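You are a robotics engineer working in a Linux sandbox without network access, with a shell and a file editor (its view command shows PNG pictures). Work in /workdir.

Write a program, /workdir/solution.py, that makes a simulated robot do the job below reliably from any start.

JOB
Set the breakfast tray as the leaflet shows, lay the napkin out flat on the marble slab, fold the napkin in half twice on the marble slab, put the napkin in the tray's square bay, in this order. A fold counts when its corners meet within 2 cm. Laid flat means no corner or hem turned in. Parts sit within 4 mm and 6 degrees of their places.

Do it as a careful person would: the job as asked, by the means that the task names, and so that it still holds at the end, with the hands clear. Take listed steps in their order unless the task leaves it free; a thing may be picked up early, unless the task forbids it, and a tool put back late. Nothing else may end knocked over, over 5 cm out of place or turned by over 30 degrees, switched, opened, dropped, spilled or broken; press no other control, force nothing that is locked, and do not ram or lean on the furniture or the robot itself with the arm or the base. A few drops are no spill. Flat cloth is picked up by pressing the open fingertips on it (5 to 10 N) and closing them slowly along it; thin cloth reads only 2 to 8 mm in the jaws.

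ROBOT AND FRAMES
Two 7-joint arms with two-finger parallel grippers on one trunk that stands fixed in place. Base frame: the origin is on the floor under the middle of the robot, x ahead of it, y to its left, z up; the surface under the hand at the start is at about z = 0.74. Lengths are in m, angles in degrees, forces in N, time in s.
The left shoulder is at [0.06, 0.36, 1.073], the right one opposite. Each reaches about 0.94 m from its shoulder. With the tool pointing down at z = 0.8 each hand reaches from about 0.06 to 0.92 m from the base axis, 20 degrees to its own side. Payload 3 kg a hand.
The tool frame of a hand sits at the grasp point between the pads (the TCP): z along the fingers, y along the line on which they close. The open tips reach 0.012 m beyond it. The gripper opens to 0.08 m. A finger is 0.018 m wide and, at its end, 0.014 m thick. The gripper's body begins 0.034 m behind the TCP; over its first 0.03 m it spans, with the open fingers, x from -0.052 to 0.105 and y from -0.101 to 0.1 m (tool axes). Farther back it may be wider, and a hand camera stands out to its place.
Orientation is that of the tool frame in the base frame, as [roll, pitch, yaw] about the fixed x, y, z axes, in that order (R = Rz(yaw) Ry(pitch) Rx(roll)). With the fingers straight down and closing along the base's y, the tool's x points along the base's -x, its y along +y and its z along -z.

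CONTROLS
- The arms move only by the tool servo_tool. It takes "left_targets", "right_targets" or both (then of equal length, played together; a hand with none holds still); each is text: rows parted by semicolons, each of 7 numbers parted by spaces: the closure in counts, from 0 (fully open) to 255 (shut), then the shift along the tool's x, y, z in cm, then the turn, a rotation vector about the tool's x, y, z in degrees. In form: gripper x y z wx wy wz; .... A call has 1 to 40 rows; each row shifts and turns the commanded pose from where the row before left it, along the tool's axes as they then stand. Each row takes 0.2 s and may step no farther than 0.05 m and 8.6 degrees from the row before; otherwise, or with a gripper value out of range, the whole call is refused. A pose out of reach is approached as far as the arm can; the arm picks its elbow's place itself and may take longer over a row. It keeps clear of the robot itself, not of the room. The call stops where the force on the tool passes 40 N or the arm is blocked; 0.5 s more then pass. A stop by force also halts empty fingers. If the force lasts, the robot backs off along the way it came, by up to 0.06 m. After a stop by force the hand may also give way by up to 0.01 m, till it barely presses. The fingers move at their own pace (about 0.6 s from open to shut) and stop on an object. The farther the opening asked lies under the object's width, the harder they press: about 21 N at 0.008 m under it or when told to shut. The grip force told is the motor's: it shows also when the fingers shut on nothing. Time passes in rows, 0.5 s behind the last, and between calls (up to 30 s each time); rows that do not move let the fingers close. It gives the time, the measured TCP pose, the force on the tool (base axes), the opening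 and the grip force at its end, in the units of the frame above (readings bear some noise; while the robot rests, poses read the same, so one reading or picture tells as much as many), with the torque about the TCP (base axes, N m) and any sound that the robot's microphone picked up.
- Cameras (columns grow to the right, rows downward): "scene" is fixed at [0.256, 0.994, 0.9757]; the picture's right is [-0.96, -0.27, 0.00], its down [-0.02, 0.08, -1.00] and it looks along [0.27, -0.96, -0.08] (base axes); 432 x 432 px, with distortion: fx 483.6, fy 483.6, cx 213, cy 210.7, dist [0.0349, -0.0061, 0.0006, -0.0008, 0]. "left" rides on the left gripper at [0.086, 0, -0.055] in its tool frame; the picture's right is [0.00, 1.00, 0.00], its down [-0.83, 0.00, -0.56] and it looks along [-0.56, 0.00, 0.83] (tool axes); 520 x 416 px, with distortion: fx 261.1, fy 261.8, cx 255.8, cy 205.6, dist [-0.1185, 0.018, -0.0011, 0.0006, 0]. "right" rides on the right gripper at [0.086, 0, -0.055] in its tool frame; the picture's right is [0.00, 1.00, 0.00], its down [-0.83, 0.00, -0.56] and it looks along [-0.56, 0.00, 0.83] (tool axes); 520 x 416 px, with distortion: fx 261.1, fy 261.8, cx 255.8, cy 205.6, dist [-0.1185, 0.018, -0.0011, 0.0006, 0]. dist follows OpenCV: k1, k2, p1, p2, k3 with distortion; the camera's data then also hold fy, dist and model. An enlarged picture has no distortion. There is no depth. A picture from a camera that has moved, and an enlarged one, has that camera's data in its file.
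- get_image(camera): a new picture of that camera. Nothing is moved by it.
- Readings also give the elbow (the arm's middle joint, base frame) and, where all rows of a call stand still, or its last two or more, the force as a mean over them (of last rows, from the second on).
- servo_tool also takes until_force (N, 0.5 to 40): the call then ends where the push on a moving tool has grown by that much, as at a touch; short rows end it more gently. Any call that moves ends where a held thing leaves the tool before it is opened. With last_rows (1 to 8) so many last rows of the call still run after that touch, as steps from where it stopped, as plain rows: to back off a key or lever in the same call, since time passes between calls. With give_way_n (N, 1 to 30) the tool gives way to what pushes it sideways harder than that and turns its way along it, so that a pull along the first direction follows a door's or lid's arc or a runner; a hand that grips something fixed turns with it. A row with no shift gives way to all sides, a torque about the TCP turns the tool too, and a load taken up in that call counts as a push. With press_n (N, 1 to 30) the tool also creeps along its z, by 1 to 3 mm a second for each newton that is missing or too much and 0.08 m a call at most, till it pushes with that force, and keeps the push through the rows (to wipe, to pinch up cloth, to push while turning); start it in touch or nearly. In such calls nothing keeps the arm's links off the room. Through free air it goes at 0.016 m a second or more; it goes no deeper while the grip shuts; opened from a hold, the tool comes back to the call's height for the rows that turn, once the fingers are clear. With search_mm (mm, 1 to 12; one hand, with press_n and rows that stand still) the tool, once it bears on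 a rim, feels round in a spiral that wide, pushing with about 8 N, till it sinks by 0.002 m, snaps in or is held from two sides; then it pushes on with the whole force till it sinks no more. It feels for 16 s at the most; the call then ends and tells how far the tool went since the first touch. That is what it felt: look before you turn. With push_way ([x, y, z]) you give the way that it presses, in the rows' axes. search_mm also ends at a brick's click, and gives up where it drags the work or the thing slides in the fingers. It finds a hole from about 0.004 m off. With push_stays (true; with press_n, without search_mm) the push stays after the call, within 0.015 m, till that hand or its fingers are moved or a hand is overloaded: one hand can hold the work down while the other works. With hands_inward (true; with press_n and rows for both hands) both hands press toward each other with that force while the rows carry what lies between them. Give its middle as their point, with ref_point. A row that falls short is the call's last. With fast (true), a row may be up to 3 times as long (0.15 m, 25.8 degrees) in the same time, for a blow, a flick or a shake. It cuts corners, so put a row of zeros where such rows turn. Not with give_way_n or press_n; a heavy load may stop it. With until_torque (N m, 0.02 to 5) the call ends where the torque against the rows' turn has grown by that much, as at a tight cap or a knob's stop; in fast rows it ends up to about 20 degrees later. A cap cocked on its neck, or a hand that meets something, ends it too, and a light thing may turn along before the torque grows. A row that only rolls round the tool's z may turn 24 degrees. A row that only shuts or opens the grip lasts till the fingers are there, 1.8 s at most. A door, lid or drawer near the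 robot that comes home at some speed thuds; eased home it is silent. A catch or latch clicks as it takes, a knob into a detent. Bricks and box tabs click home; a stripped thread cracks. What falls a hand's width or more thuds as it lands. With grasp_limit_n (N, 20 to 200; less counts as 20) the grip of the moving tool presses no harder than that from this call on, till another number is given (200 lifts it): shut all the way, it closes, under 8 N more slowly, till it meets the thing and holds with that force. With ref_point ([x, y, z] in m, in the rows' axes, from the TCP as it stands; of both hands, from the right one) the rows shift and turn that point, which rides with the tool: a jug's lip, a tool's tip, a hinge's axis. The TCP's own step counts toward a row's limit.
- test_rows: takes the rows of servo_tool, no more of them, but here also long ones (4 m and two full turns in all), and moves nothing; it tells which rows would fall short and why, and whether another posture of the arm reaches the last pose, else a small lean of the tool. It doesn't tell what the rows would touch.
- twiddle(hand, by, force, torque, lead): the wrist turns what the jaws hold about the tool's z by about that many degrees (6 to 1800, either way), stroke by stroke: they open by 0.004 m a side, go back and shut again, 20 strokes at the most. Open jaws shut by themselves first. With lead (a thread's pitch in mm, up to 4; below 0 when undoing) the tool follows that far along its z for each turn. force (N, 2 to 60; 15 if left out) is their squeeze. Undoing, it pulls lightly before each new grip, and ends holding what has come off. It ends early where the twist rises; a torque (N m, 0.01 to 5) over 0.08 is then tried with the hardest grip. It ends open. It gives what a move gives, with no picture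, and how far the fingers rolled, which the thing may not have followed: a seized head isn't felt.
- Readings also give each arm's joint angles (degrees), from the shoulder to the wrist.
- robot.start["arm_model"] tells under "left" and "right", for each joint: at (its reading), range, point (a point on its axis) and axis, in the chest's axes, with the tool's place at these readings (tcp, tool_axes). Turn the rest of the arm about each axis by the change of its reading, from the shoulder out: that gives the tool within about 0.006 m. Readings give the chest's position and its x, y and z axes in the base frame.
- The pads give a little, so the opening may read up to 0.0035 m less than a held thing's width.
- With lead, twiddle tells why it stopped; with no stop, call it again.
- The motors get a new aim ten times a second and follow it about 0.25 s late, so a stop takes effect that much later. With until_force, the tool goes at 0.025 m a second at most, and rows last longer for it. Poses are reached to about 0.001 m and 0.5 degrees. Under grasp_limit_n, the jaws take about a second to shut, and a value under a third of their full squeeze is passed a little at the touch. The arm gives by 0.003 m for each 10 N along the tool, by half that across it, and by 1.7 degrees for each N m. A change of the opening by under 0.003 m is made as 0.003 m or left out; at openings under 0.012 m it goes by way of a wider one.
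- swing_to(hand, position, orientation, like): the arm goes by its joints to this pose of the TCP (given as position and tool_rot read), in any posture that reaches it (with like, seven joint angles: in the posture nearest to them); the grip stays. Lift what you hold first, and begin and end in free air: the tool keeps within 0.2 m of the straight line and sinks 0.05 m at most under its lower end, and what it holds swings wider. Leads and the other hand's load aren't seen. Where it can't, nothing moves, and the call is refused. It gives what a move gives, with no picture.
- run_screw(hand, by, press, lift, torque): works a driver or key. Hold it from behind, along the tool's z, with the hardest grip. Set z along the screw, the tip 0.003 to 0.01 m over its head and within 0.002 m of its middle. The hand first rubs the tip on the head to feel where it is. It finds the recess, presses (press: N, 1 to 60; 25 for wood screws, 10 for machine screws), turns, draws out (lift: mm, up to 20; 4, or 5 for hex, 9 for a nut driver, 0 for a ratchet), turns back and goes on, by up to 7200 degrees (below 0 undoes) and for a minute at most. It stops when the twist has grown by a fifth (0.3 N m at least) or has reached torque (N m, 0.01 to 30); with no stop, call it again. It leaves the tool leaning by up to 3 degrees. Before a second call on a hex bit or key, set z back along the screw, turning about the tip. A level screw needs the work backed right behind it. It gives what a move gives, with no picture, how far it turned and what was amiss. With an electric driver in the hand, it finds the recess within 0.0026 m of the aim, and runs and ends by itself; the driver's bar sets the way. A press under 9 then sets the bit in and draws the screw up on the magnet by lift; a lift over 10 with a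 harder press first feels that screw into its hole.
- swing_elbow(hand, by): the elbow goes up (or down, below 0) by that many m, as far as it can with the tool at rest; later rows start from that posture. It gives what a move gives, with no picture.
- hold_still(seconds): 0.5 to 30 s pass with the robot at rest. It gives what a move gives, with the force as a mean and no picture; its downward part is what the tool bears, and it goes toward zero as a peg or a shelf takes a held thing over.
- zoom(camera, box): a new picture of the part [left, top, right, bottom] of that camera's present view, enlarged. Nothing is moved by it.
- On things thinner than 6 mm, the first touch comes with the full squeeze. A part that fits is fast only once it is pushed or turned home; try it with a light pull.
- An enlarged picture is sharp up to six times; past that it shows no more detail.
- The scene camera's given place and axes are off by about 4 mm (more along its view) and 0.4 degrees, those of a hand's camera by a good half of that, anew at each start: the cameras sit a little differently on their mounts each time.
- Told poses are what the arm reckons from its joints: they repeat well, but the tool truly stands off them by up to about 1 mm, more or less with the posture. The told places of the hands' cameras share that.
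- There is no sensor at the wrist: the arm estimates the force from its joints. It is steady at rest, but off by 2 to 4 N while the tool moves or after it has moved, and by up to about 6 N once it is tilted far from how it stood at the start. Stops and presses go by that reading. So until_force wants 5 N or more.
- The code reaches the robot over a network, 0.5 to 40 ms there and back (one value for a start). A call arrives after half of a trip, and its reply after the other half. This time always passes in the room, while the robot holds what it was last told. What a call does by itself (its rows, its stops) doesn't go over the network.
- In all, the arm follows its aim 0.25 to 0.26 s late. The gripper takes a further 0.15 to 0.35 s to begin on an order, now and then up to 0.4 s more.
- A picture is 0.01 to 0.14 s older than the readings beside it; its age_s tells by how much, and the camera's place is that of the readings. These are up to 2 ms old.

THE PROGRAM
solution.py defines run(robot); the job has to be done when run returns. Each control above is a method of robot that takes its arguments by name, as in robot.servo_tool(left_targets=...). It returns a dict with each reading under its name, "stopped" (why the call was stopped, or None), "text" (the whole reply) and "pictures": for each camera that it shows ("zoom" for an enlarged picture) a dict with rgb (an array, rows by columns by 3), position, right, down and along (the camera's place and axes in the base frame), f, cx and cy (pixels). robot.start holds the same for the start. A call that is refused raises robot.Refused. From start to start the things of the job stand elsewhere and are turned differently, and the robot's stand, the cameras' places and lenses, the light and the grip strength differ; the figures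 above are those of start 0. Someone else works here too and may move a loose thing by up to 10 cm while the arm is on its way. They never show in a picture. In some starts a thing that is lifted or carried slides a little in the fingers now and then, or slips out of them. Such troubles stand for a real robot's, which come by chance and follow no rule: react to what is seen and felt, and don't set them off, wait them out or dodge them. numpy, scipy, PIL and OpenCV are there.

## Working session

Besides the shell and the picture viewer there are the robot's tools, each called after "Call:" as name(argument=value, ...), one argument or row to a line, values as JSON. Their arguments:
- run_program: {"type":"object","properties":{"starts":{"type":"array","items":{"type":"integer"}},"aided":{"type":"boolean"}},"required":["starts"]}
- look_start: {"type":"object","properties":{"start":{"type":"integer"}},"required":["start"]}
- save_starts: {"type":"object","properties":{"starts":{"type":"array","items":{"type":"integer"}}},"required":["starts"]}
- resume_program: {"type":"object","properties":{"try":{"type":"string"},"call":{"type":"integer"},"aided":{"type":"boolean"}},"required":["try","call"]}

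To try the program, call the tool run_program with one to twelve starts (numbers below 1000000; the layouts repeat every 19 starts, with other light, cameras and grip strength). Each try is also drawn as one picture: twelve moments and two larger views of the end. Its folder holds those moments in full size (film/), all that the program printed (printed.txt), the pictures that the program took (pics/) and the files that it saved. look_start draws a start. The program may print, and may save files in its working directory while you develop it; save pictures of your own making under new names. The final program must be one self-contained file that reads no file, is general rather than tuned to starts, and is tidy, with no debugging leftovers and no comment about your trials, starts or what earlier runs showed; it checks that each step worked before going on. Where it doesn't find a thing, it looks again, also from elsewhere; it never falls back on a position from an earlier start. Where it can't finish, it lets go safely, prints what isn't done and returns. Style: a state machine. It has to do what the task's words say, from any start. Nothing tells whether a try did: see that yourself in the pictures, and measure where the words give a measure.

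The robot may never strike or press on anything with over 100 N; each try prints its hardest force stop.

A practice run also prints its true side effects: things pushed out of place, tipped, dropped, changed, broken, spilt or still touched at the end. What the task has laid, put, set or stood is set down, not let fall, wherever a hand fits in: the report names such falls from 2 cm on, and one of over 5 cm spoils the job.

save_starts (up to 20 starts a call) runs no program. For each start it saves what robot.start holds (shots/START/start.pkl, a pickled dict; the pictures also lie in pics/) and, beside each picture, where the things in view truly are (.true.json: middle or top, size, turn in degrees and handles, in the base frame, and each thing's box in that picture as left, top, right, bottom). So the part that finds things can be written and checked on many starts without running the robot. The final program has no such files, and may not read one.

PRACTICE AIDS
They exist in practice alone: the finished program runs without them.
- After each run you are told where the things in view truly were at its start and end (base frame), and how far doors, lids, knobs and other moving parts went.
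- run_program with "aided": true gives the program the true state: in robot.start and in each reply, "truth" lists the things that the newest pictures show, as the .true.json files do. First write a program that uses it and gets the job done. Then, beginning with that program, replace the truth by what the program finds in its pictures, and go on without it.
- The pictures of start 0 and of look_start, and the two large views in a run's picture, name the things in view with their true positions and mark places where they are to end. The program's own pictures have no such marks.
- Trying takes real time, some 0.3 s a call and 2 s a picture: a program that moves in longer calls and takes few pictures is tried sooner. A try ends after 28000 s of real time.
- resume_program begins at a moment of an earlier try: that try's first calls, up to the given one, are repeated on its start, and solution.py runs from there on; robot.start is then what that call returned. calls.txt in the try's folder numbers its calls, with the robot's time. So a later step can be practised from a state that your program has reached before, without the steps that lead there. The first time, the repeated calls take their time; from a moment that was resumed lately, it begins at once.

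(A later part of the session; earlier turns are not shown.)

```bash
cd /workdir && wc -l src/*.py && cat src/70_napkin.py
```

```text
   384 src/10_base.py
    69 src/20_calib.py
    95 src/25_outlines.py
   135 src/30_parts.py
   207 src/40_room.py
   347 src/50_tray.py
   139 src/60_cloth.py
   586 src/70_napkin.py
   250 src/90_job.py
  2212 total
# ---------------------------------------------------------------- handling the napkin

TOUCH = TABLE + TIP
HOVER = TABLE + 0.09
JAWS = 0.04
PINCH_WAYS = ((0.01, 0.01, 45), (0.012, 0.007, 0), (0.007, 0.012, 90))
TABLE_EDGE = -0.225
OVERHANG = 0.017
SCOOP_LEAN, CARRY_LEAN = -30, -10
READY_X, READY_Z = 0.39, 0.13
FOLDED_SIZE = NAPKIN * np.array([[1, 1], [1, 0.5], [0.5, 0.5]])


def pinch_pose(frame, way, yaw, pitch=0.0, lean=(0.0, 0.0)):
    """The pose, near that yaw, that closes on a corner. The way gives the place from its tip and the inward line."""
    return pose(to_world(frame, way[:2]), TOUCH, yaw + wrap(frame[2] + way[2] + 90 - yaw, 180), pitch, lean)


def adjacent(a, b):
    return sum(a.kind) % 2 != sum(b.kind) % 2


def hanging_yaw(hand, pair):
    """The yaw at which to take that hand's corner for the jaws to come square to the hem as it hangs between the hands."""
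    frame = pair[hand].frame
    x, y = to_frame(frame, pair[OTHER[hand]].frame[:2])
    hem, turn = (frame[2], 45) if x > y else (frame[2] + 90, -45)
    return -90 * SIDE[hand] - turn - wrap(-90 * SIDE[hand] - hem)


def side_by_side(frame, z, half, lean=0.0):
    """The poses of both hands on either side of a frame, closing along it and leaning ahead.

    Close hands lean apart. A hand far out leans inward, so that its wrist stays bent.
    """
    poses = {}
    for hand, s in SIDE.items():
        place = to_world(frame, (0, s * half))
        outward = 6 if 0 < half < 0.1 else -120 * max(s * place[1] - 0.13, 0)
        poses[hand] = pose(place, TABLE + z, frame[2] - 90 * s, 0, lean * unit(frame[2]) + outward * unit(frame[2] + 90 * s))
    return poses


def ahead(frame, distance):
    return np.append(to_world(frame, (distance, 0)), frame[2])


def paths(*stages):
    return {hand: [stage[hand] for stage in stages] for hand in stages[0]}


class NapkinHandler:
    """Spreads, folds and stows the napkin.

    A pinch off the flat leaves a crease, so it is used only to open the heap. For all else an end is slid out
    over the table's edge, where a finger gets under it.
    """

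    FOLD_PATH = ((0.14, 0.135, CARRY_LEAN), (0.085, 0.085, CARRY_LEAN), (0.045, 0.048, 0), (0.019, 0.023, 0))

    def __init__(self, cell):
        self.cell, self.arms, self.room = cell, cell.arms, cell.room
        self.view = self.sheet = self.end = None
        self.heading = self.expected_y = 0.0
        self.folds = None
        self.missed = []

    @property
    def line(self):
        """How far left of the slab's middle the napkin is worked on, so that both arms are at ease."""
        return np.clip(-self.room.slab[1], 0.015, 0.045)

    @property
    def top(self):
        return CLOTH + 0.003 * (self.folds or 0)

    def place(self, x, y):
        """A frame on the slab that faces away from the robot."""
        return np.append(self.room.on_slab(x, y), self.room.slab[2])

    # looking

    def overview(self, hand, x=0.0, y=0.0):
        """An enlarged picture of the slab, or of a place beside it, from above."""
        room = self.room
        self.arms.set_opening(hand, OPEN)
        for attempt, (distance, slant) in enumerate(((0.47, 24), (0.47, 24), (0.47, 31), (0.44, 38))):
            if attempt == 1:
                self.cell.park(hand)
            if self.cell.travel(hand, viewpoint(room.on_slab(x + 0.09, y), distance, 0, slant)):
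                if self.arms.twist(hand) > 45:
                    self.arms.swing(hand, self.arms.aim[hand])
                return self.arms.zoom(hand, lift(to_world(room.slab, rectangle((x - 0.03, y), (0.44, 0.54))), TABLE))
        raise Trouble("there is no view of the slab")

    def ground(self):
        """The part of the table on which the napkin may lie."""
        return to_world(self.room.slab, make_grid((TABLE_EDGE + 0.003, -0.5), (self.leaflet_foot() + 0.03, 0.34), 0.0015))

    def survey(self):
        """Finds the napkin as it lies now, following it where it runs out of the picture."""
        room, y, elsewhere = self.room, self.expected_y, [0.0, -0.27, 0.25]
        for _ in range(6):
            hand = "left" if y > 0.05 and room.on_slab(0, y)[1] > 0.1 else "right"
            self.cell.park(OTHER[hand])
            self.view = self.overview(hand, y=y)
            self.sheet = find_sheet(self.view, self.ground(), self.heading)
            note(self.view, (), "survey")  #dev
            print("  sheet", self.sheet and (to_frame(room.slab, self.sheet.frame), self.sheet.size, round(self.sheet.fill, 3)))  #dev
            if self.sheet:
                across = to_frame(room.slab, self.sheet.points)[:, 1]
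                if np.abs(across - y).max() < 0.26:
                    self.heading = self.sheet.frame[2]
                    return
                y = (across.min() + across.max()) / 2
            else:
                elsewhere = [other for other in elsewhere if other != y]
                if not elsewhere:
                    break
                y = elsewhere[0]
        raise Trouble("the napkin is nowhere to be seen")

    def leaflet_foot(self):
        """How far ahead of the slab's middle the leaflet begins."""
        room = self.room
        return min(to_frame(room.slab, to_world(room.leaflet, [[0, -0.17], [0, 0.17]]))[:, 0])

    def open_corner(self, far, hand):
        """That corner of the napkin's rectangle, told by its checks."""
        guess = sheet_corner(self.sheet, far, hand)
        return max((fit_corner(self.view, guess._replace(kind=kind), 0.014, 8) for kind in KINDS), key=lambda c: c.score)

    def on_slab(self):
        return np.all(np.abs(to_frame(self.room.slab, self.sheet.points)) < SLAB / 2 + 0.008)

    def reaches_edge(self):
        return to_frame(self.room.slab, self.sheet.points)[:, 0].min() < TABLE_EDGE + 0.006

    def has_size(self, folds):
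        """Whether the napkin is a smooth rectangle, as large as that many folds leave it."""
        excess = self.sheet.size - FOLDED_SIZE[folds]
        return self.sheet.fill > 0.86 and np.all((excess > -0.016) & (excess < 0.026))

    def lies_flat(self):
        """Whether the napkin shows its whole square, with all four corners turned out."""
        if not self.has_size(0):
            return False
        corners = [self.open_corner(far, hand) for far in (False, True) for hand in HANDS]
        print("  flat", *["%d%d %.2f %s" % (*c.kind, c.score, c.frame) for c in corners])  #dev
        return min(corner.score for corner in corners) > 0.75

    def find_hem(self):
        """Notes a hem that lies straight and faces the robot, with both corners out. False where there is none."""
        corners = find_corners(self.view, self.sheet.points.min(0) - 0.02, self.sheet.points.max(0) + 0.02)
        for left, right in itertools.permutations([corner for corner in corners if corner.score > 0.85], 2):
            across = (left.frame - right.frame)[:2]
            askew = wrap(bearing(across) - 90 - np.array([left.frame[2] + 90, right.frame[2], self.room.slab[2]]))
            if adjacent(left, right) and abs(norm(across) - NAPKIN) < 0.012 and np.all(np.abs(askew) < (10, 10, 35)):
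                self.end = end_between(self.view, left.frame[:2], right.frame[:2], self.top)
                return True
        return False

    def note_near_end(self):
        """Notes the end of the flat or folded napkin that is to be lifted next."""
        if self.folds == 0:
            corners = [self.open_corner(False, hand) for hand in HANDS]
        else:
            corners = [fit_corner(self.view, sheet_corner(self.sheet, False, hand), 0.009, 5) for hand in HANDS]
        note(self.view, corners, "end")  #dev
        self.end = end_between(self.view, *(corner.frame[:2] for corner in corners), self.top)

    def follows_end(self):
        self.end = self.end and follow_end(self.view, self.end, self.top)
        return self.end is not None

    def end_places(self, inset=0.0):
        """Where the noted end lies at each side, in the slab's frame."""
        return {hand: to_frame(self.room.slab, to_world(self.end.frame, (0, s * (self.end.width / 2 - inset))))
                for hand, s in SIDE.items()}

    def overhangs(self):
        """Whether the noted end sticks out over the table's edge as far as the fingers need."""
        places = np.array(list(self.end_places().values()))
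        print("  end", *places)  #dev
        return np.all(np.abs(TABLE_EDGE - places[:, 0] - OVERHANG) < 0.0045)

    def off_bay(self):
        """Where the napkin's middle lies from the middle of the tray's bay."""
        return to_frame(self.room.tray, self.sheet.frame[:2]) - BAY

    def in_bay(self):
        reach = np.abs(to_frame(self.room.tray, self.sheet.points) - BAY).max(-1)
        print("  bay", self.off_bay(), np.percentile(reach, [99, 99.8, 100]))  #dev
        return np.percentile(reach, 99.8) < BAY_SIDE / 2

    # the fingers

    def stances(self, hand, corner, yaw):
        """The ways, pitches and poses in which the hand has room to pinch there, with both fingers on the table."""
        for way, turn, pitch in itertools.product(PINCH_WAYS, (0, -180, 180), (0, -15, 15)):
            p = pinch_pose(corner.frame, way, yaw + turn, pitch)
            nearest = to_frame(self.room.slab, p[:2])[0] - JAWS / 2 * abs(unit(p[3])[1])
            if (nearest > TABLE_EDGE + 0.003 and wrist_allows(hand, p) and arm_strain(hand, p) < 1
                    and self.room.clearance(shifted(p, dz=0.01), hand_points(JAWS)) > 0.005):
                yield way, pitch, p

    def hover(self, hand, corner, yaw):
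        """Takes the hand over the cloth in the first way that has room. Gives that way and the hand's pitch."""
        self.arms.set_opening(hand, JAWS)
        for way, pitch, p in self.stances(hand, corner, yaw):
            if self.cell.travel(hand, at_height(p, HOVER)) and self.arms.reaches({hand: [p]}):
                return way, pitch
        raise Trouble(f"the {hand} hand cannot get at the napkin")

    def touch(self, hand, p):
        """Lowers the fingertips until they bear on the cloth."""
        if self.arms.move(hand, shifted(p, dz=0.03), settle=2):
            raise Trouble("something is in the way of the fingers")
        self.arms.move(hand, shifted(p, dz=-0.008), step=0.004, until_force=5)

    def pinch(self, hand, p):
        """Presses the open fingertips on the cloth, closes them along it and lifts it a little."""
        arms = self.arms
        self.touch(hand, p)
        arms.grip([hand], JAWS, JAWS, 0.014, 0, 0, 0, press_n=7)
        arms.aim[hand] = arms.measured(hand)
        print("  PINCH", hand, p, arms.aim[hand][2], arms.opening(hand))  #dev
        arms.move(hand, shifted(p, dz=0.025), step=0.01, settle=1)
        print("    width", arms.opening(hand))  #dev
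        return self.holds(hand)

    def holds(self, hand):
        return self.arms.closure[hand] == counts(0) and self.arms.opening(hand) > 0.0001

    def rise(self, hand):
        """Opens the fingers and takes them off the cloth."""
        arms = self.arms
        arms.set_opening(hand, JAWS)
        arms.move(hand, arms.aim[hand], at_height(arms.aim[hand], max(arms.aim[hand][2], HOVER)), settle=2)

    def release(self, hand):
        self.arms.grip([hand], JAWS, JAWS)
        self.rise(hand)
        with self.cell.keeping_off(OTHER[hand]):
            self.cell.park(hand)

    def carry(self, waypoints, **options):
        stopped = self.arms.move_both(waypoints, **options)
        print("  carry", *[(self.arms.measured(h)[:4], self.arms.opening(h)) for h in waypoints], stopped or "")  #dev
        if stopped or not all(self.holds(hand) for hand in waypoints):
            raise Trouble(f"the napkin was not carried ({stopped or 'it slipped'})")

    def let_go(self, strokes, opening=0.03):
        """Opens the fingers and strokes the cloth that they held flat, each hand by its own shift."""
        arms = self.arms
        for hand in strokes:
            arms.set_opening(hand, opening)
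        arms.move_both({hand: [arms.aim[hand]] for hand in strokes}, settle=3)
        ends = {hand: shifted(arms.aim[hand], *stroke) for hand, stroke in strokes.items()}
        arms.move_both({hand: [end] for hand, end in ends.items()}, step=0.008)
        arms.move_both({hand: [at_height(end, HOVER)] for hand, end in ends.items()}, step=0.02)

    def slide(self, start, goal, floor=TABLE, yaw=0.0):
        """Presses the open fingers on the napkin at one frame and slides it to the other.

        The cloth lags a little behind the fingers, so they go that much farther, and never by a short way.
        """
        arms, hand = self.arms, "right"
        turn = 1.04 * (goal[2] - start[2])
        via = start[:2] if norm((goal - start)[:2]) > 0.025 or floor > TABLE else goal[:2] + 0.025 * unit(self.room.slab[2])
        beyond = goal[:2] + 0.003 * unit(bearing(goal[:2] - via))
        first = pose(start, floor + TIP, yaw - turn / 2)
        arms.set_opening(hand, 0.07)
        if not self.cell.travel(hand, at_height(first, HOVER)):
            raise Trouble("the hand cannot get over the napkin")
        self.touch(hand, first)
        z = arms.aim[hand][2]
        stopped = arms.move(hand, pose(via, z, first[3]), pose(beyond, z, yaw + turn / 2), step=0.008, turn=4, press_n=4, settle=1)
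        arms.aim[hand] = arms.measured(hand)
        print("  slide", stopped, arms.aim[hand])  #dev
        arms.move(hand, at_height(arms.aim[hand], HOVER), step=0.02)
        self.heading += goal[2] - start[2]

    def slide_to_middle(self):
        """Slides the napkin onto the slab, as near to its middle as the leaflet allows."""
        far = min(self.leaflet_foot() - 0.006, 0.14)
        self.slide(self.sheet.frame, self.place(far - self.sheet.size[0] / 2, self.line))

    def drag(self, start, goal, half):
        """Presses the fingers of both hands on the napkin, on either side of one frame, and draws it to the other."""
        arms = self.arms
        first, last = (side_by_side(frame, TIP + 0.003 * (self.folds or 0), half) for frame in (start, goal))
        for hand in ("right", "left"):
            arms.set_opening(hand, 0.02)
            with self.cell.keeping_off(OTHER[hand]):
                if not self.cell.travel(hand, at_height(first[hand], HOVER)):
                    raise Trouble(f"the {hand} hand cannot get over the napkin")
            self.touch(hand, first[hand])
            lag = 0.0015 * unit(bearing(last[hand] - first[hand]))
            last[hand] = at_height(shifted(last[hand], *lag), arms.aim[hand][2])
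        stopped = arms.move_both(paths(last), step=0.008, turn=4, press_n=4, settle=1)
        arms.aim = {hand: arms.measured(hand) for hand in HANDS}
        print("  drag", stopped, *[(arms.aim[h] - last[h])[:3] * 1000 for h in HANDS], arms.force("left"), arms.force("right"))  #dev
< truncated lines 315-344 >
...X - self.room.slab[0]), self.line)
            arms.swing(hand, side_by_side(ready, READY_Z, 0.16, SCOOP_LEAN)[hand], -120)
            arms.set_opening(hand, OPEN)
        under = [with_tip_at(*place) for place in ((0.019, -depth), (0.007, -depth), (0.007, -0.004), (0.002, 0.007))]
        stopped = arms.move_both(paths(with_tip_at(0.042, 0.02)), step=0.03) or arms.move_both(paths(*under), step=0.006, settle=1)
        print("  joints", *[arms.reading[hand + "_joint angles"] for hand in hands], stopped)  #dev
        snap(arms.robot, "under")  #dev
        if stopped or arms.move_fingers(with_tip_at(0.002, 0.007, 0), 0, 18):
            raise Trouble("the fingers did not get under the napkin")
        intool(self, "shut")  #dev
        [fingers(self, hand, "shut") for hand in hands]  #dev
        if not all(self.holds(hand) for hand in hands):
            raise Trouble("the napkin's end was not caught")

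    def lift_end(self, x, z):
        """Lifts the noted end by both sides to that place and draws it taut. Gives its line and half of the span."""
        arms, width, line = self.arms, self.end.width, to_frame(self.room.slab, self.end.frame[:2])[1]
        self.scoop(("right", "left"))
        self.end, self.folds = None, None
        half = norm((arms.aim["left"] - arms.aim["right"])[:2]) / 2
        self.carry(paths(side_by_side(self.place(-0.215, line), 0.08, half, CARRY_LEAN),
                         side_by_side(self.place(x, line), z, half, CARRY_LEAN)), step=0.02, settle=2)
        arms.move_both(paths(side_by_side(self.place(x, line), z, width / 2 - 0.002, CARRY_LEAN)), step=0.0015, until_force=5)
        print("  taut", half, norm((arms.aim["left"] - arms.aim["right"])[:2]) / 2, width, arms.force("left"), arms.force("right"))  #dev
        intool(self, "taut")  #dev
        return line, norm((arms.aim["left"] - arms.aim["right"])[:2]) / 2 - 0.0015

    # laying it flat

    def take(self, hand, grip, yaw):
        """Takes the napkin by a corner, where a close look shows that, or by a place on its rim, each time deeper in."""
        self.missed.append(grip.frame[:2])
        print("  take", hand, grip)  #dev
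        way, pitch = self.hover(hand, grip, yaw)
        for depth in (0.0, 0.008, 0.016):
            if grip.kind:
                view = self.arms.look(hand)
                grip, depth = fit_corner(view, grip, 0.024, 12), 0.0
                note(view, [grip])  #dev
                if grip.score < 0.55:
                    break
            if self.pinch(hand, pinch_pose(grip.frame, np.add(way, (depth, depth, 0)), self.arms.aim[hand][3], pitch)):
                return
            self.rise(hand)
        raise Trouble("the napkin was not caught")

    def best_pair(self, grips):
        """The grips for both hands that are most like the two ends of one hem, or None."""
        middle, options = self.sheet.points.mean(0), []
        for left, right in itertools.permutations(grips, 2):
            across = (left.frame - right.frame)[:2]
            if 0.2 < norm(across) < 0.335 and (not (left.kind and right.kind) or adjacent(left, right)):
                aside = abs((middle - left.frame[:2]) @ unit(bearing(across) + 90))
                through_middle = max(norm(across) - 0.25, 0) * max(0.05 - aside, 0)
                worth = left.score + right.score + across[1] - 5 * max(0.03 - across[1], 0) - 300 * through_middle
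                options.append((worth, {"left": left, "right": right}))
        for worth, pair in sorted(options, key=lambda option: -option[0])[:200]:
            if all(any(self.stances(hand, grip, hanging_yaw(hand, pair))) for hand, grip in pair.items()):
                print("  pair", round(worth, 2))  #dev
                return pair
        return None

    def draw_out(self, hand):
        """Lifts the napkin by what the hand holds of it, and lays it out toward the hand's own side."""
        arms, s = self.arms, SIDE[hand]
        places = ((-0.15, -0.1, 0.42), (-0.1, -0.02, 0.26), (0.0, 0.11, 0.08), (0.03, 0.15, 0.05), (0.03, 0.15, 0.02))
        path = [pose(self.room.on_slab(x, 0.02 + s * y), TABLE + z, -45 * s) for x, y, z in places]
        self.carry({hand: [at_height(arms.aim[hand], max(arms.aim[hand][2], TABLE + 0.2)), *path]}, step=0.03, settle=2)
        self.let_go({hand: (0.01, 0.02 * s)})
        self.missed.clear()

    def shake_out(self, grips):
        """Takes the napkin by the best grip alone and draws it out."""
        for grip in grips:
            hand = "left" if grip.frame[1] > self.room.slab[1] - 0.03 else "right"
            if any(self.stances(hand, grip, -90 * SIDE[hand])):
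                self.cell.park(OTHER[hand])
                self.take(hand, grip, -90 * SIDE[hand])
                return self.draw_out(hand)
        raise Trouble("no hand can get at the napkin")

    def spread(self, one_handed):
        """Takes the napkin by the two likeliest corners of a hem, stretches it between them and lays it down."""
        grips = [grip for grip in find_grips(self.view, self.sheet) if all(norm(grip.frame[:2] - place) > 0.03 for place in self.missed)]
        self.folds, self.heading, self.expected_y = None, self.room.slab[2], 0.0
        pair = None if one_handed else self.best_pair(grips)
        note(self.view, pair.values() if pair else grips[:1], "pair")  #dev
        if not pair:
            return self.shake_out(grips)
        first, second = sorted(HANDS, key=lambda hand: pair[hand].score)
        self.cell.park(second)
        self.take(first, pair[first], hanging_yaw(first, pair))
        with self.cell.keeping_off(first):
            self.take(second, pair[second], hanging_yaw(second, pair))
        half = self.stretch()
        if 0.12 < half < 0.195:
            return self.lay_down(half)
        self.release(first)
        self.draw_out(second)

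    def abreast(self, x, z, half, yaw=-90, lean=0):
        """The poses of both hands, side by side over the slab; the yaw is the left one's."""
        line = 0.02 + max(half - 0.145, 0)
        return {hand: pose(self.room.on_slab(x, line + SIDE[hand] * half), TABLE + z, SIDE[hand] * yaw, 0, (lean, 0))
                for hand in HANDS}

    def stretch(self):
        """Hangs the napkin between the hands and draws it taut. Gives half of the span."""
        arms = self.arms
        half = min(norm((arms.aim["left"] - arms.aim["right"])[:2]) / 2, 0.12)
        raised = {hand: at_height(arms.aim[hand], TABLE + 0.14) for hand in HANDS}
        self.carry(paths(raised, self.abreast(-0.1, 0.36, half)), step=0.03, settle=2)
        for hand in HANDS:
            arms.raise_elbow(hand)
        arms.move_both(paths(self.abreast(-0.1, 0.36, 0.2)), step=0.006, until_force=5)
        half = norm((arms.measured("left") - arms.measured("right"))[:2]) / 2
        print("  half", half, arms.force("left"), arms.force("right"))  #dev
        snap(arms.robot, "taut")  #dev
        if not all(self.holds(hand) for hand in HANDS):
            raise Trouble("the napkin slipped")
        return half

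    def lay_down(self, half):
        """Lets the hanging napkin down beyond the table's edge, and draws it over that and along the slab."""
        half -= 0.005
        end = min(0.12, self.leaflet_foot() - 0.035)
        for back, lean in ((-0.28, 12), (-0.26, 12), (-0.24, 0)):
            way = paths(self.abreast(back, 0.36, half, lean=lean), self.abreast(back, 0.2, half, lean=lean),
                        self.abreast(-0.2, 0.15, half), self.abreast(-0.05, 0.06, half, -45), self.abreast(end - 0.04, 0.035, half, 0))
            if self.arms.reaches(way):
                break
        print("  back", back)  #dev
        self.carry(way, step=0.025)
        self.carry(paths(self.abreast(end, 0.017, half, 0)), step=0.01, settle=1)
        self.let_go({hand: (0, 0.04 * SIDE[hand]) for hand in HANDS})
        self.missed.clear()

    def smooth(self, hand, corner):
        """Pins the cloth beside a corner with one finger, and strokes the tip out flat with the other."""
        arms, stroke = self.arms, 0.042
        way = (0.011, 0.011, 0 if abs(wrap(corner.frame[2] - self.heading, 180)) > 45 else 90)
        inward = unit(corner.frame[2] + way[2])
        ends = [shifted(pinch_pose(corner.frame, way, 0, pitch, 1.4 * inward), *(0.017 * inward)) for pitch in (0, -8, -16)]
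        end = next((p for p in ends if self.room.clearance(shifted(p, dz=0.007), hand_points(0.013 + stroke))), None)
        if end is None:
            print("  NOROOM")  #dev
            return
        start = shifted(end, *((stroke / 2 + 0.002) * inward))
        arms.set_opening(hand, 0.013)
        if not self.cell.travel(hand, at_height(start, HOVER)):
            raise Trouble(f"the {hand} hand cannot get over the napkin's corner")
        self.touch(hand, start)
        arms.move_fingers({hand: at_height(end, arms.aim[hand][2])}, 0.013 + stroke, 9, press_n=4)
        print("  smooth", arms.aim[hand], arms.opening(hand), arms.force(hand))  #dev
        arms.move(hand, at_height(arms.aim[hand], HOVER), step=0.02)

    def smooth_corners(self):
        """Smooths the far corners, which have been pinched, and any other that does not lie well."""
        for hand in ("right", "left"):
            self.cell.park(OTHER[hand])
            for far in (True, False):
                corner = self.open_corner(far, hand)
                if far or corner.score < 0.88:
                    self.smooth(hand, corner)

    def hang_out(self):
        """Hangs the napkin from the noted hem, so that what is turned in falls out, and draws it down on the slab."""
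        arms = self.arms
        line, half = self.lift_end(-0.17, 0.2)
        far = min(0.17, self.leaflet_foot() - 0.015)
        high, over = (side_by_side(self.place(x, line), 0.36, half, CARRY_LEAN) for x in (-0.12, far - 0.02))
        low = side_by_side(self.place(far - 0.35, line), 0.028, half, SCOOP_LEAN)
        self.carry(paths(high, over), step=0.025, settle=4)
        snap(arms.robot, "over")  #dev
        self.carry(paths(low), step=0.02, settle=1)
        arms.move_fingers({hand: shifted(arms.aim[hand], -0.004) for hand in HANDS}, 0.025, 5)
        clear = ({hand: shifted(arms.aim[hand], x, 0, z) for hand in HANDS} for x, z in ((-0.02, 0.02), (-0.01, 0.05)))
        arms.move_both(paths(*clear, side_by_side(self.place(-0.15, line), 0.16, half, CARRY_LEAN)), step=0.02)
        self.heading = self.room.slab[2]

    # folding

    def fold(self):
        """Takes the near end by both sides and lays it on the far end, which it finds on the way."""
        arms, folds, width = self.arms, self.folds, self.end.width
        far = min(0.045, self.leaflet_foot() - 0.095)
        deeper = {hand: TABLE_EDGE - OVERHANG - place[0] for hand, place in self.end_places().items()}
        line, half = self.lift_end(far - 0.224, 0.16)
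        below = Sheet(self.place(far - 0.08, line), np.array([0.16, width]))
        corners = {hand: sheet_corner(below, True, hand) for hand in HANDS}
        for stage, (back, z, lean) in enumerate(self.FOLD_PATH):
            left, right = (corner.frame[:2] for corner in corners.values())
            heading = bearing(left - right) - 90
            aside = (norm(left - right) - width) / 2 * folds
            frame = np.append(to_world(np.append((left + right) / 2, heading), (-back - 0.003 * folds, aside)), heading)
            goals = {hand: side_by_side(ahead(frame, -deeper[hand]), z + 0.003 * folds, half, lean)[hand] for hand in HANDS}
            self.carry(paths(goals), step=0.015, settle=2 * (stage % 2))
            if stage == 1:
                snap(arms.robot, "k1")  #dev
                views = {hand: arms.look(hand) for hand in HANDS}
                corners = {hand: fit_corner(views[hand], corner, 0.03, 10) for hand, corner in corners.items()}
                [note(views[h], [corners[h]], "k1") for h in HANDS]  #dev
                if min(corner.score for corner in corners.values()) < 0.62:
                    raise Trouble("the far corners of the napkin do not show")
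        intool(self, "end")  #dev
        [note(arms.look(hand), (), "end") for hand in HANDS]  #dev
        arms.move_fingers({hand: shifted(arms.aim[hand], *(0.025 * unit(heading))) for hand in HANDS}, 0.026, 8)
        [fingers(self, hand, "open") for hand in HANDS]  #dev
        arms.move_both({hand: [at_height(arms.aim[hand], HOVER)] for hand in HANDS}, step=0.02)
        self.heading, self.folds = heading - 90 * (folds == 0), folds + 1

    # putting it away

    def stow(self):
        """Takes the napkin by its last fold, turns that toward the tray and draws it over the rim into the bay."""
        arms, room, hand = self.arms, self.room, "right"
        line = to_frame(room.slab, self.end.frame[:2])[1]
        self.scoop([hand])
        self.end = None
        turning = []
        for share in np.linspace(0, 1, 7)[1:]:
            heading = room.slab[2] + 90 * share
            place = room.on_slab(-0.155 + 0.03 * share, line) - (0.078 + 0.015 * share) * unit(heading)
            turning.append(pose(place, TABLE + 0.02 + 0.012 * share, heading + 90, 0, SCOOP_LEAN * max(1 - 2 * share, 0) * unit(room.slab[2])))
        self.carry({hand: turning}, step=0.01, turn=4, settle=1)
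        report(arms.robot, "stow")  #dev
        drawing = [pose(to_world(room.tray, BAY + (x, y)), TABLE + z, room.tray[2] + 180)
                   for x, y, z in ((0.01, 0.2, 0.05), (0.003, 0.14, 0.075), (0, 0.04, 0.075), (0, -0.02, 0.055), (0, -0.06, 0.042))]
        for part in (drawing[:2], drawing[2:3], drawing[3:]):
            self.carry({hand: part}, step=0.015, settle=1)
            report(arms.robot, "stow")  #dev
        arms.move_fingers({hand: shifted(arms.aim[hand], dy=-0.005)}, 0.026, 5)
        arms.move(hand, at_height(arms.aim[hand], HOVER), step=0.02)
        self.heading, self.expected_y = room.tray[2], -0.29

    def centre_in_bay(self):
        tray = self.room.tray
        self.slide(self.sheet.frame, np.append(to_world(tray, BAY), tray[2]), TRAY_FLOOR)

    def free_hands(self):
        """Lets down on the slab what the hands still hold up of the napkin, and takes them off it."""
        arms = self.arms
        high = [hand for hand in HANDS if self.holds(hand) and arms.aim[hand][2] > TABLE + 0.09]
        if high:
            self.folds = self.end = None
            for hand in set(HANDS) - set(high):
                self.release(hand)
            shift = self.room.on_slab(-0.03, self.line) - np.mean([arms.aim[hand][:2] for hand in high], 0)
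            over = {hand: shifted(arms.aim[hand], *shift) for hand in high}
            for goals in (over, {hand: at_height(p, TABLE + 0.06) for hand, p in over.items()}):
                arms.move_both(paths(goals), step=0.025)
        arms.grip(HANDS, JAWS, JAWS)
        for hand in sorted(HANDS, key=lambda hand: -arms.aim[hand][2]):
            self.release(hand)
```

```bash
cd /workdir && cat src/90_job.py && cat dev/notray.py && cat src/60_cloth.py
```

```text
# ---------------------------------------------------------------- the job

class State(enum.Enum):
    LOOK_ROUND = "finding the slab, the tray and the leaflet"
    CALIBRATE = "calibrating the hand cameras"
    FIND_PARTS = "finding the parts"
    SET_PART = "seating a part"
    FREE_PART = "putting a held part aside"
    CHECK_TRAY = "checking the tray"
    READ_NAPKIN = "looking at the napkin"
    SPREAD = "laying the napkin flat"
    SMOOTH = "smoothing the napkin's corners"
    HANG_OUT = "hanging the napkin out from a hem"
    MIDDLE = "sliding the napkin onto the slab"
    OFFER = "sliding the napkin to the table's edge"
    FOLD = "folding the napkin"
    STOW = "putting the napkin in the bay"
    CENTRE = "centring the napkin in the bay"
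    FREE_NAPKIN = "letting go of the napkin"
    LAST_CHECK = "checking the finished tray"
    DONE = "done"


class Job:
    """The state machine. The step of each state gives the next state, or raises Trouble."""

    OUTLOOKS = ((0.56, -0.1), (0.5, -0.22), (0.62, 0.0))
    CALIBRATION_VIEWS = (((-0.05, 0.4, 20, 8), (-0.05, 0.3, 100, 25), (-0.08, 0.36, 170, 10), (-0.02, 0.27, 60, 15)),
                         ((0.04, 0.3, 0, 15), (-0.12, 0.28, 140, 15), (0.0, 0.34, -30, 20)))

    def __init__(self, robot):
        self.cell = Cell(robot)
        self.arms, self.room = self.cell.arms, self.cell.room
        self.setter, self.napkin = TraySetter(self.cell), NapkinHandler(self.cell)
        self.visits, self.tries = collections.Counter(), collections.Counter()
        self.outlook, self.smoothed, self.stowed = [], False, False
        # For each state: its step, the state that follows a trouble, and how often it may be entered.
        self.states = {
            State.LOOK_ROUND: (self.look_round, State.LOOK_ROUND, len(self.OUTLOOKS)),
            State.CALIBRATE: (self.calibrate_cameras, State.CALIBRATE, 2),
            State.FIND_PARTS: (self.find_parts, State.FIND_PARTS, 16),
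            State.SET_PART: (self.set_part, State.FREE_PART, 30),
            State.FREE_PART: (self.free_part, State.FREE_PART, 14),
            State.CHECK_TRAY: (self.check_tray, State.CHECK_TRAY, 18),
            State.READ_NAPKIN: (self.read_napkin, State.FREE_NAPKIN, 70),
            State.SPREAD: (self.spread, State.FREE_NAPKIN, 12),
            State.SMOOTH: (self.smooth, State.FREE_NAPKIN, 24),
            State.HANG_OUT: (self.hang_out, State.FREE_NAPKIN, 12),
            State.MIDDLE: (self.slide_to_middle, State.FREE_NAPKIN, 12),
            State.OFFER: (self.offer, State.FREE_NAPKIN, 30),
            State.FOLD: (self.fold, State.FREE_NAPKIN, 12),
            State.STOW: (self.stow, State.FREE_NAPKIN, 6),
            State.CENTRE: (self.centre, State.FREE_NAPKIN, 5),
            State.FREE_NAPKIN: (self.free_napkin, State.FREE_NAPKIN, 16),
            State.LAST_CHECK: (self.last_check, State.LAST_CHECK, 3),
        }

    def run(self):
        state = State.LOOK_ROUND
        while state is not State.DONE:
            step, after_trouble, most = self.states[state]
            self.visits[state] += 1
            if NO_TRAY and self.arms.reading["clock"] > 900: return print("Gave up: time")  #dev
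            if self.visits[state] > most:
                return self.give_up(state)
            print("==", state.name, self.arms.reading["clock"])  #dev
            try:
                before = state  #dev
                state = step()
                watch(self, before)  #dev
            except (Trouble, self.arms.robot.Refused) as trouble:
                print(f"Trouble while {state.value}: {trouble}.")
                state = after_trouble
        print("The tray is set, and the napkin lies folded in its bay.")

    def give_up(self, state):
        """Sets down what is held, takes the hands clear and says what is not done."""
        for free in (self.setter.free_hands, self.napkin.free_hands, self.clear_hands) if self.room.relief else ():
            with contextlib.suppress(Trouble, self.arms.robot.Refused):
                free()
        undone = [f"seat the {name}" for name in ORDER if name not in self.setter.seated]
        if not self.stowed:
            undone += ["lay the napkin flat and fold it once", "fold it a second time", "put it in the bay"][self.napkin.folds or 0:]
        print(f"Gave up {state.value}. Not done: {', '.join(undone) or 'the last check'}.")

    def clear_hands(self):
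        for hand in HANDS:
            self.cell.park(hand)

    # the room

    def look_round(self):
        arms, room = self.arms, self.room
        arms.move_both({hand: [at_height(arms.aim[hand], 1.08), Cell.parking(hand)] for hand in HANDS})
        arms.move("right", viewpoint(self.OUTLOOKS[self.visits[State.LOOK_ROUND] - 1], 0.5, 0, 16), settle=2)
        views = self.outlook
        views.append(arms.look("right"))
        room.slab, slab_score = fit_outline(views, slab_edges(), np.array([0.57, 0.0, 0.0]), 0.2, 6)
        room.tray, tray_score = fit_outline(views, tray_edges(0.015), np.append(room.on_slab(0, -0.35), 0), 0.12, 30)
        arms.move("right", viewpoint(room.on_slab(0.02, 0), 0.45, 10, 30), settle=2)
        views.append(arms.look("right"))
        room.leaflet, leaflet_score = fit_outline(views, leaflet_edges(), np.append(room.on_slab(0.16, 0), 0), 0.14, 15)
        print("slab", room.slab, slab_score, room.tray, tray_score, room.leaflet, leaflet_score)  #dev
        _SC["S"] = room.slab  #dev
        if slab_score < 0.15 or min(tray_score, leaflet_score) < 0.28:
            raise Trouble("they do not all show")
        room.chart()
        return State.CALIBRATE

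    def calibrate_camera(self, hand):
        """Finds how that camera sits on its mount, and its colour cast. Gives the views that were taken for it."""
        grid, views = to_world(self.room.slab * [1, 1, 0], make_grid((-0.2, -0.22), (0.12, 0.22), 0.001)), []
        for spots in self.CALIBRATION_VIEWS:
            views += self.cell.views(hand, *[(x, 0, far, -SIDE[hand] * yaw, slant) for x, far, yaw, slant in spots])
            correction = calibrate(views, grid) if views else None
            if correction is not None:
                self.arms.correction[hand], self.arms.white[hand] = correction, marble_tint(views, grid[::4, ::4])
                print("calib", hand, len(views), correction, self.arms.white[hand])  #dev
                return views
        raise Trouble(f"the {hand} camera's views of the slab do not agree")

    def calibrate_cameras(self):
        room, views = self.room, self.outlook
        above = self.calibrate_camera("right")[0]
        for view in views:
            view.correct(self.arms.correction["right"])
        room.slab = fit_outline(views, slab_edges(), room.slab, 0.012, 1)[0]
        room.tray = fit_outline(views, tray_edges(0.008), room.tray, 0.012, 2)[0]
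        room.leaflet = fit_outline(views, leaflet_edges(), room.leaflet, 0.012, 2)[0]
        sheet = find_sheet(above, self.napkin.ground(), 0)
        if sheet:
            room.napkin = sheet.points
        room.chart()
        self.calibrate_camera("left")
        return State.FIND_PARTS

    # the tray

    def find_parts(self):
        self.setter.survey()
        if NO_TRAY: self.setter.check_tray = lambda: 0; return self.turn_to_napkin()  #dev
        return State.SET_PART

    def set_part(self):
        name = next((name for name in ORDER if name not in self.setter.seated), None)
        if name is None:
            return State.CHECK_TRAY
        self.tries[name] += 1
        print(name)  #dev
        if self.tries[name] > 2 and not self.stowed: self.setter.check_tray = lambda: 0; print("SKIP", name); return self.turn_to_napkin()  #dev
        self.setter.set_part(name)
        return State.SET_PART

    def free_part(self):
        self.setter.free_hands()
        return State.CHECK_TRAY

    def check_tray(self):
        self.setter.check_tray()
        return self.turn_to_napkin() if len(self.setter.seated) == len(ORDER) else State.FIND_PARTS

    # the napkin

    def turn_to_napkin(self):
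        self.room.napkin = np.zeros((0, 2))
        self.room.chart()
        return State.READ_NAPKIN

    def read_napkin(self):
        """Sees how the napkin lies, which tells whether the last step worked and what comes next."""
        napkin = self.napkin
        napkin.survey()
        if napkin.follows_end():
            if not napkin.overhangs():
                return State.OFFER
            return {None: State.HANG_OUT, 0: State.FOLD, 1: State.FOLD, 2: State.STOW}[napkin.folds]
        if napkin.folds == 2 and norm(napkin.off_bay()) < 0.08:
            return State.LAST_CHECK if napkin.in_bay() else State.CENTRE
        if self.tries[State.MIDDLE] > 2:
            return State.SPREAD
        if napkin.reaches_edge() and napkin.sheet.fill > 0.8:
            return State.MIDDLE
        if not (napkin.folds and napkin.has_size(napkin.folds)):
            napkin.folds = None
            if not self.smoothed and napkin.has_size(0):
                return State.SMOOTH
            if not napkin.lies_flat():
                return State.OFFER if self.tries[State.HANG_OUT] < 1 and napkin.find_hem() else State.SPREAD
            if not napkin.on_slab() and not self.tries[State.MIDDLE]:
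                return State.MIDDLE
            napkin.folds = 0
        napkin.note_near_end()
        return State.OFFER

    def spread(self):
        self.smoothed, self.tries[State.MIDDLE], self.tries[State.HANG_OUT] = False, 0, 0
        self.napkin.spread(one_handed=self.visits[State.SPREAD] % 4 == 0 and self.napkin.sheet.fill < 0.8)
        return State.READ_NAPKIN

    def smooth(self):
        self.smoothed = True
        self.napkin.smooth_corners()
        return State.READ_NAPKIN

    def hang_out(self):
        self.smoothed, self.tries[State.MIDDLE] = False, 0
        self.tries[State.HANG_OUT] += 1
        self.napkin.hang_out()
        return State.READ_NAPKIN

    def slide_to_middle(self):
        self.tries[State.MIDDLE] += 1
        self.napkin.slide_to_middle()
        return State.READ_NAPKIN

    def offer(self):
        self.napkin.offer()
        return State.READ_NAPKIN

    def fold(self):
        self.tries[State.MIDDLE] = 0
        self.napkin.fold()
        return State.READ_NAPKIN

    def stow(self):
        self.setter.find_tray()
        self.room.chart()
        self.napkin.stow()
        return State.READ_NAPKIN

    def centre(self):
        self.napkin.centre_in_bay()
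        return State.READ_NAPKIN

    def free_napkin(self):
        self.napkin.free_hands()
        return State.READ_NAPKIN

    def last_check(self):
        self.stowed = True
        self.setter.check_tray()
        if len(self.setter.seated) < len(ORDER):
            return State.DONE  #dev
            return State.FIND_PARTS
        self.clear_hands()
        return State.DONE


def run(robot):
    Job(robot).run()
NO_TRAY = True
# ---------------------------------------------------------------- finding the napkin

NAPKIN = 0.32
CHECK, BAND, FIRST_BAND = 0.0333, 0.0148, 0.002
CLOTH = TABLE + 0.002
KINDS = ((0, 0), (1, 0), (1, 1), (0, 1))

Corner = collections.namedtuple("Corner", "frame kind score")
Sheet = collections.namedtuple("Sheet", "frame size fill points rim", defaults=(1, None, None))
End = collections.namedtuple("End", "frame width points dyes")


def gingham(points, kind, blur=0.003):
    """How deeply the napkin is dyed at points given from one of its corners; the kind tells which corner it is."""
    along = np.where(kind, NAPKIN - points, points)
    band = np.clip((BAND / 2 - np.abs(wrap(along - FIRST_BAND, CHECK))) / blur + 0.5, 0, 1)
    inside = np.clip((NAPKIN / 2 - np.abs(along - NAPKIN / 2)) / blur + 0.5, 0, 1)
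    return np.float32(band.mean(-1) * inside.prod(-1))


def dye_at(view, points, z=CLOTH):
    """What a view shows at these points: 0 for cream or no cloth, 0.5 for pink, 1 for red; and which are in sight."""
    tones, seen = view.tones_at(lift(points, z))
    return np.float32(np.interp(redness(tones), (0.05, 0.13, 0.35, 0.65), (0, 0.5, 0.5, 1))), seen


def corner_weight(points):
    """How much each point about a corner counts: the cloth by its tip, and more so the bare ground beside it."""
    beyond, within = norm(np.minimum(points, 0)), norm(np.maximum(points, 0))
    ground = (beyond > 0.003) & (beyond < 0.019) & (within < 0.05)
    return np.float32(np.where(ground, 4.0, (beyond <= 0.003) & (within < 0.062)))


def fit_patch(view, points, dyes, weights, frame, shift, turn, z=CLOTH):
    """The frame near the given one at which the view shows these dyes best, and how well, up to 1."""
    step, swivel = min(0.003, shift / 2), np.degrees(1.3 / norm(points).max())
    frames = frames_around(frame, (shift, shift, turn), (step, step, swivel * step))
    while True:
        forward, left = (unit(frames[:, None, 2] + angle) for angle in (0, 90))
        shown, seen = dye_at(view, frames[:, None, :2] + points[:, :1] * forward + points[:, 1:] * left, z)
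        misfit = np.where(seen, (np.minimum(shown, dyes.max()) - dyes) ** 2, 0.04)
        scores = 1 - misfit @ weights / weights.sum() / 0.07
        frame = frames[scores.argmax()]
        if step < 0.0006:
            return frame, scores.max()
        step /= 2.5
        steps = np.array([step, step, swivel * step])
        frames = frames_around(frame, 2 * steps, steps)


def fit_corner(view, corner, shift=0.004, turn=8):
    """The corner where the view shows it. One of no kind is just a square end of cloth, of any number of layers."""
    points = make_grid((-0.018, -0.018), (0.068, 0.068), 0.003).reshape(-1, 2)
    points = points[corner_weight(points) > 0]
    weights = corner_weight(points)
    if corner.kind:
        dyes = gingham(points, corner.kind)
    else:
        dyes = np.float32(0.5 * np.clip(points / 0.003 + 0.5, 0, 1).prod(-1))
        weights = np.where(weights > 1, weights, 0.5)
    frame, score = fit_patch(view, points, dyes, weights, corner.frame, shift, turn)
    return Corner(frame, corner.kind, score)


def sheet_corner(sheet, far, hand):
    """The corner of a sheet's rectangle at its far or near end, on that hand's side."""
    signs = np.array([1 if far else -1, SIDE[hand]])
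    return Corner(np.append(to_world(sheet.frame, signs * sheet.size / 2), sheet.frame[2] + bearing(-signs) - 45), None, 0)


def find_sheet(view, grid, heading, z=CLOTH):
    """The ground that the napkin covers, with the rectangle round it, turned nearest to that heading; or None."""
    step = norm(grid[1, 0] - grid[0, 0])
    shown, seen = dye_at(view, grid, z)
    dyed = cv2.morphologyEx(np.uint8((shown > 0.25) & seen), cv2.MORPH_OPEN, np.ones((3, 3)))
    reach = round(0.02 / step)
    disc = cv2.getStructuringElement(cv2.MORPH_ELLIPSE, (2 * reach + 1,) * 2)
    labels, count = ndimage.label(cv2.morphologyEx(np.pad(dyed, reach + 1), cv2.MORPH_CLOSE, disc))
    if not count:
        return None
    covered = ndimage.binary_fill_holes(labels == 1 + np.bincount(labels.ravel())[1:].argmax())
    covered = covered[reach + 1:-reach - 1, reach + 1:-reach - 1]
    points = grid[covered]
    if len(points) * step ** 2 < 0.004:
        return None
    rim = max(cv2.findContours(np.uint8(covered), cv2.RETR_EXTERNAL, cv2.CHAIN_APPROX_NONE)[0], key=len)[::6, 0]
    middle, _, angle = cv2.minAreaRect(np.float32(points))
    frame = np.array([*middle, heading + wrap(angle - heading, 90)])
    size = np.ptp(to_frame(frame, points), axis=0)
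    return Sheet(frame, size, len(points) * step ** 2 / np.prod(size + step / 2), points, grid[rim[:, 1], rim[:, 0]])


def end_between(view, left, right, z):
    """The end of the napkin between two places, with the checks behind it, by which it is known again."""
    frame, width = np.append((left + right) / 2, bearing(left - right) - 90), norm(left - right)
    points = make_grid((0.035, -width / 2 - 0.012), (0.115, width / 2 + 0.012), 0.005).reshape(-1, 2)
    return End(frame, width, points, dye_at(view, to_world(frame, points), z)[0])


def follow_end(view, end, z):
    """That end where the view shows it, near where it should be; or None."""
    frame, score = fit_patch(view, end.points, end.dyes, np.ones(len(end.points)), end.frame, 0.012, 5, z)
    print("  follow", (frame - end.frame) * [1000, 1000, 1], round(score, 2))  #dev
    return end._replace(frame=frame) if score > 0.7 else None


def find_corners(view, low, high):
    """The corners of the napkin that lie open on bare ground within these bounds, the plainest first."""
    grid, around = make_grid(low - 0.072, high + 0.072, 0.002), make_grid((-0.072, -0.072), (0.072, 0.072), 0.002)
    shown, seen = dye_at(view, grid)
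    plan = np.float32(np.where(seen, shown, 0.2))
    choices = [(heading, kind) for heading in np.arange(0, 360, 7.5) for kind in KINDS]
    misfits = []
    for heading, kind in choices:
        points = to_frame(np.array([0, 0, heading]), around)
        weights = corner_weight(points)
        misfits.append(cv2.matchTemplate(plan, gingham(points, kind, 0.005), cv2.TM_SQDIFF,
                                         mask=np.sqrt(weights / weights.sum())))
    least, choice = np.min(misfits, 0), np.argmin(misfits, 0)
    corners = []
    for i, j in np.argwhere((least == ndimage.minimum_filter(least, 21)) & (least < 0.04)):
        heading, kind = choices[choice[i, j]]
        corners.append(fit_corner(view, Corner(np.append(grid[i + 36, j + 36], heading), kind, 0)))
    return sorted(corners, key=lambda corner: -corner.score)


def find_grips(view, sheet):
    """The places to take the napkin by: its open corners, and places on its rim, scored by how like a corner they are."""
    corners = find_corners(view, sheet.points.min(0) - 0.02, sheet.points.max(0) + 0.02)
    grips = [corner for corner in corners if corner.score > 0.9]
    around = [sheet.points[norm(sheet.points - place) < 0.045] for place in sheet.rim]
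    usual = np.percentile([len(points) for points in around], 70)
    for place, points in zip(sheet.rim, around):
        likeness = max([0.5] + [c.score - norm(c.frame[:2] - place) for c in corners if norm(c.frame[:2] - place) < 0.03])
        if all(norm(grip.frame[:2] - place) > 0.04 for grip in grips if grip.kind):
            inward = bearing(points.mean(0) - place)
            grips.append(Corner(np.append(place - 0.005 * unit(inward), inward - 45), None,
                                likeness - 0.75 * max(len(points) / usual - 0.6, 0)))
    return sorted(grips, key=lambda grip: -grip.score)
```

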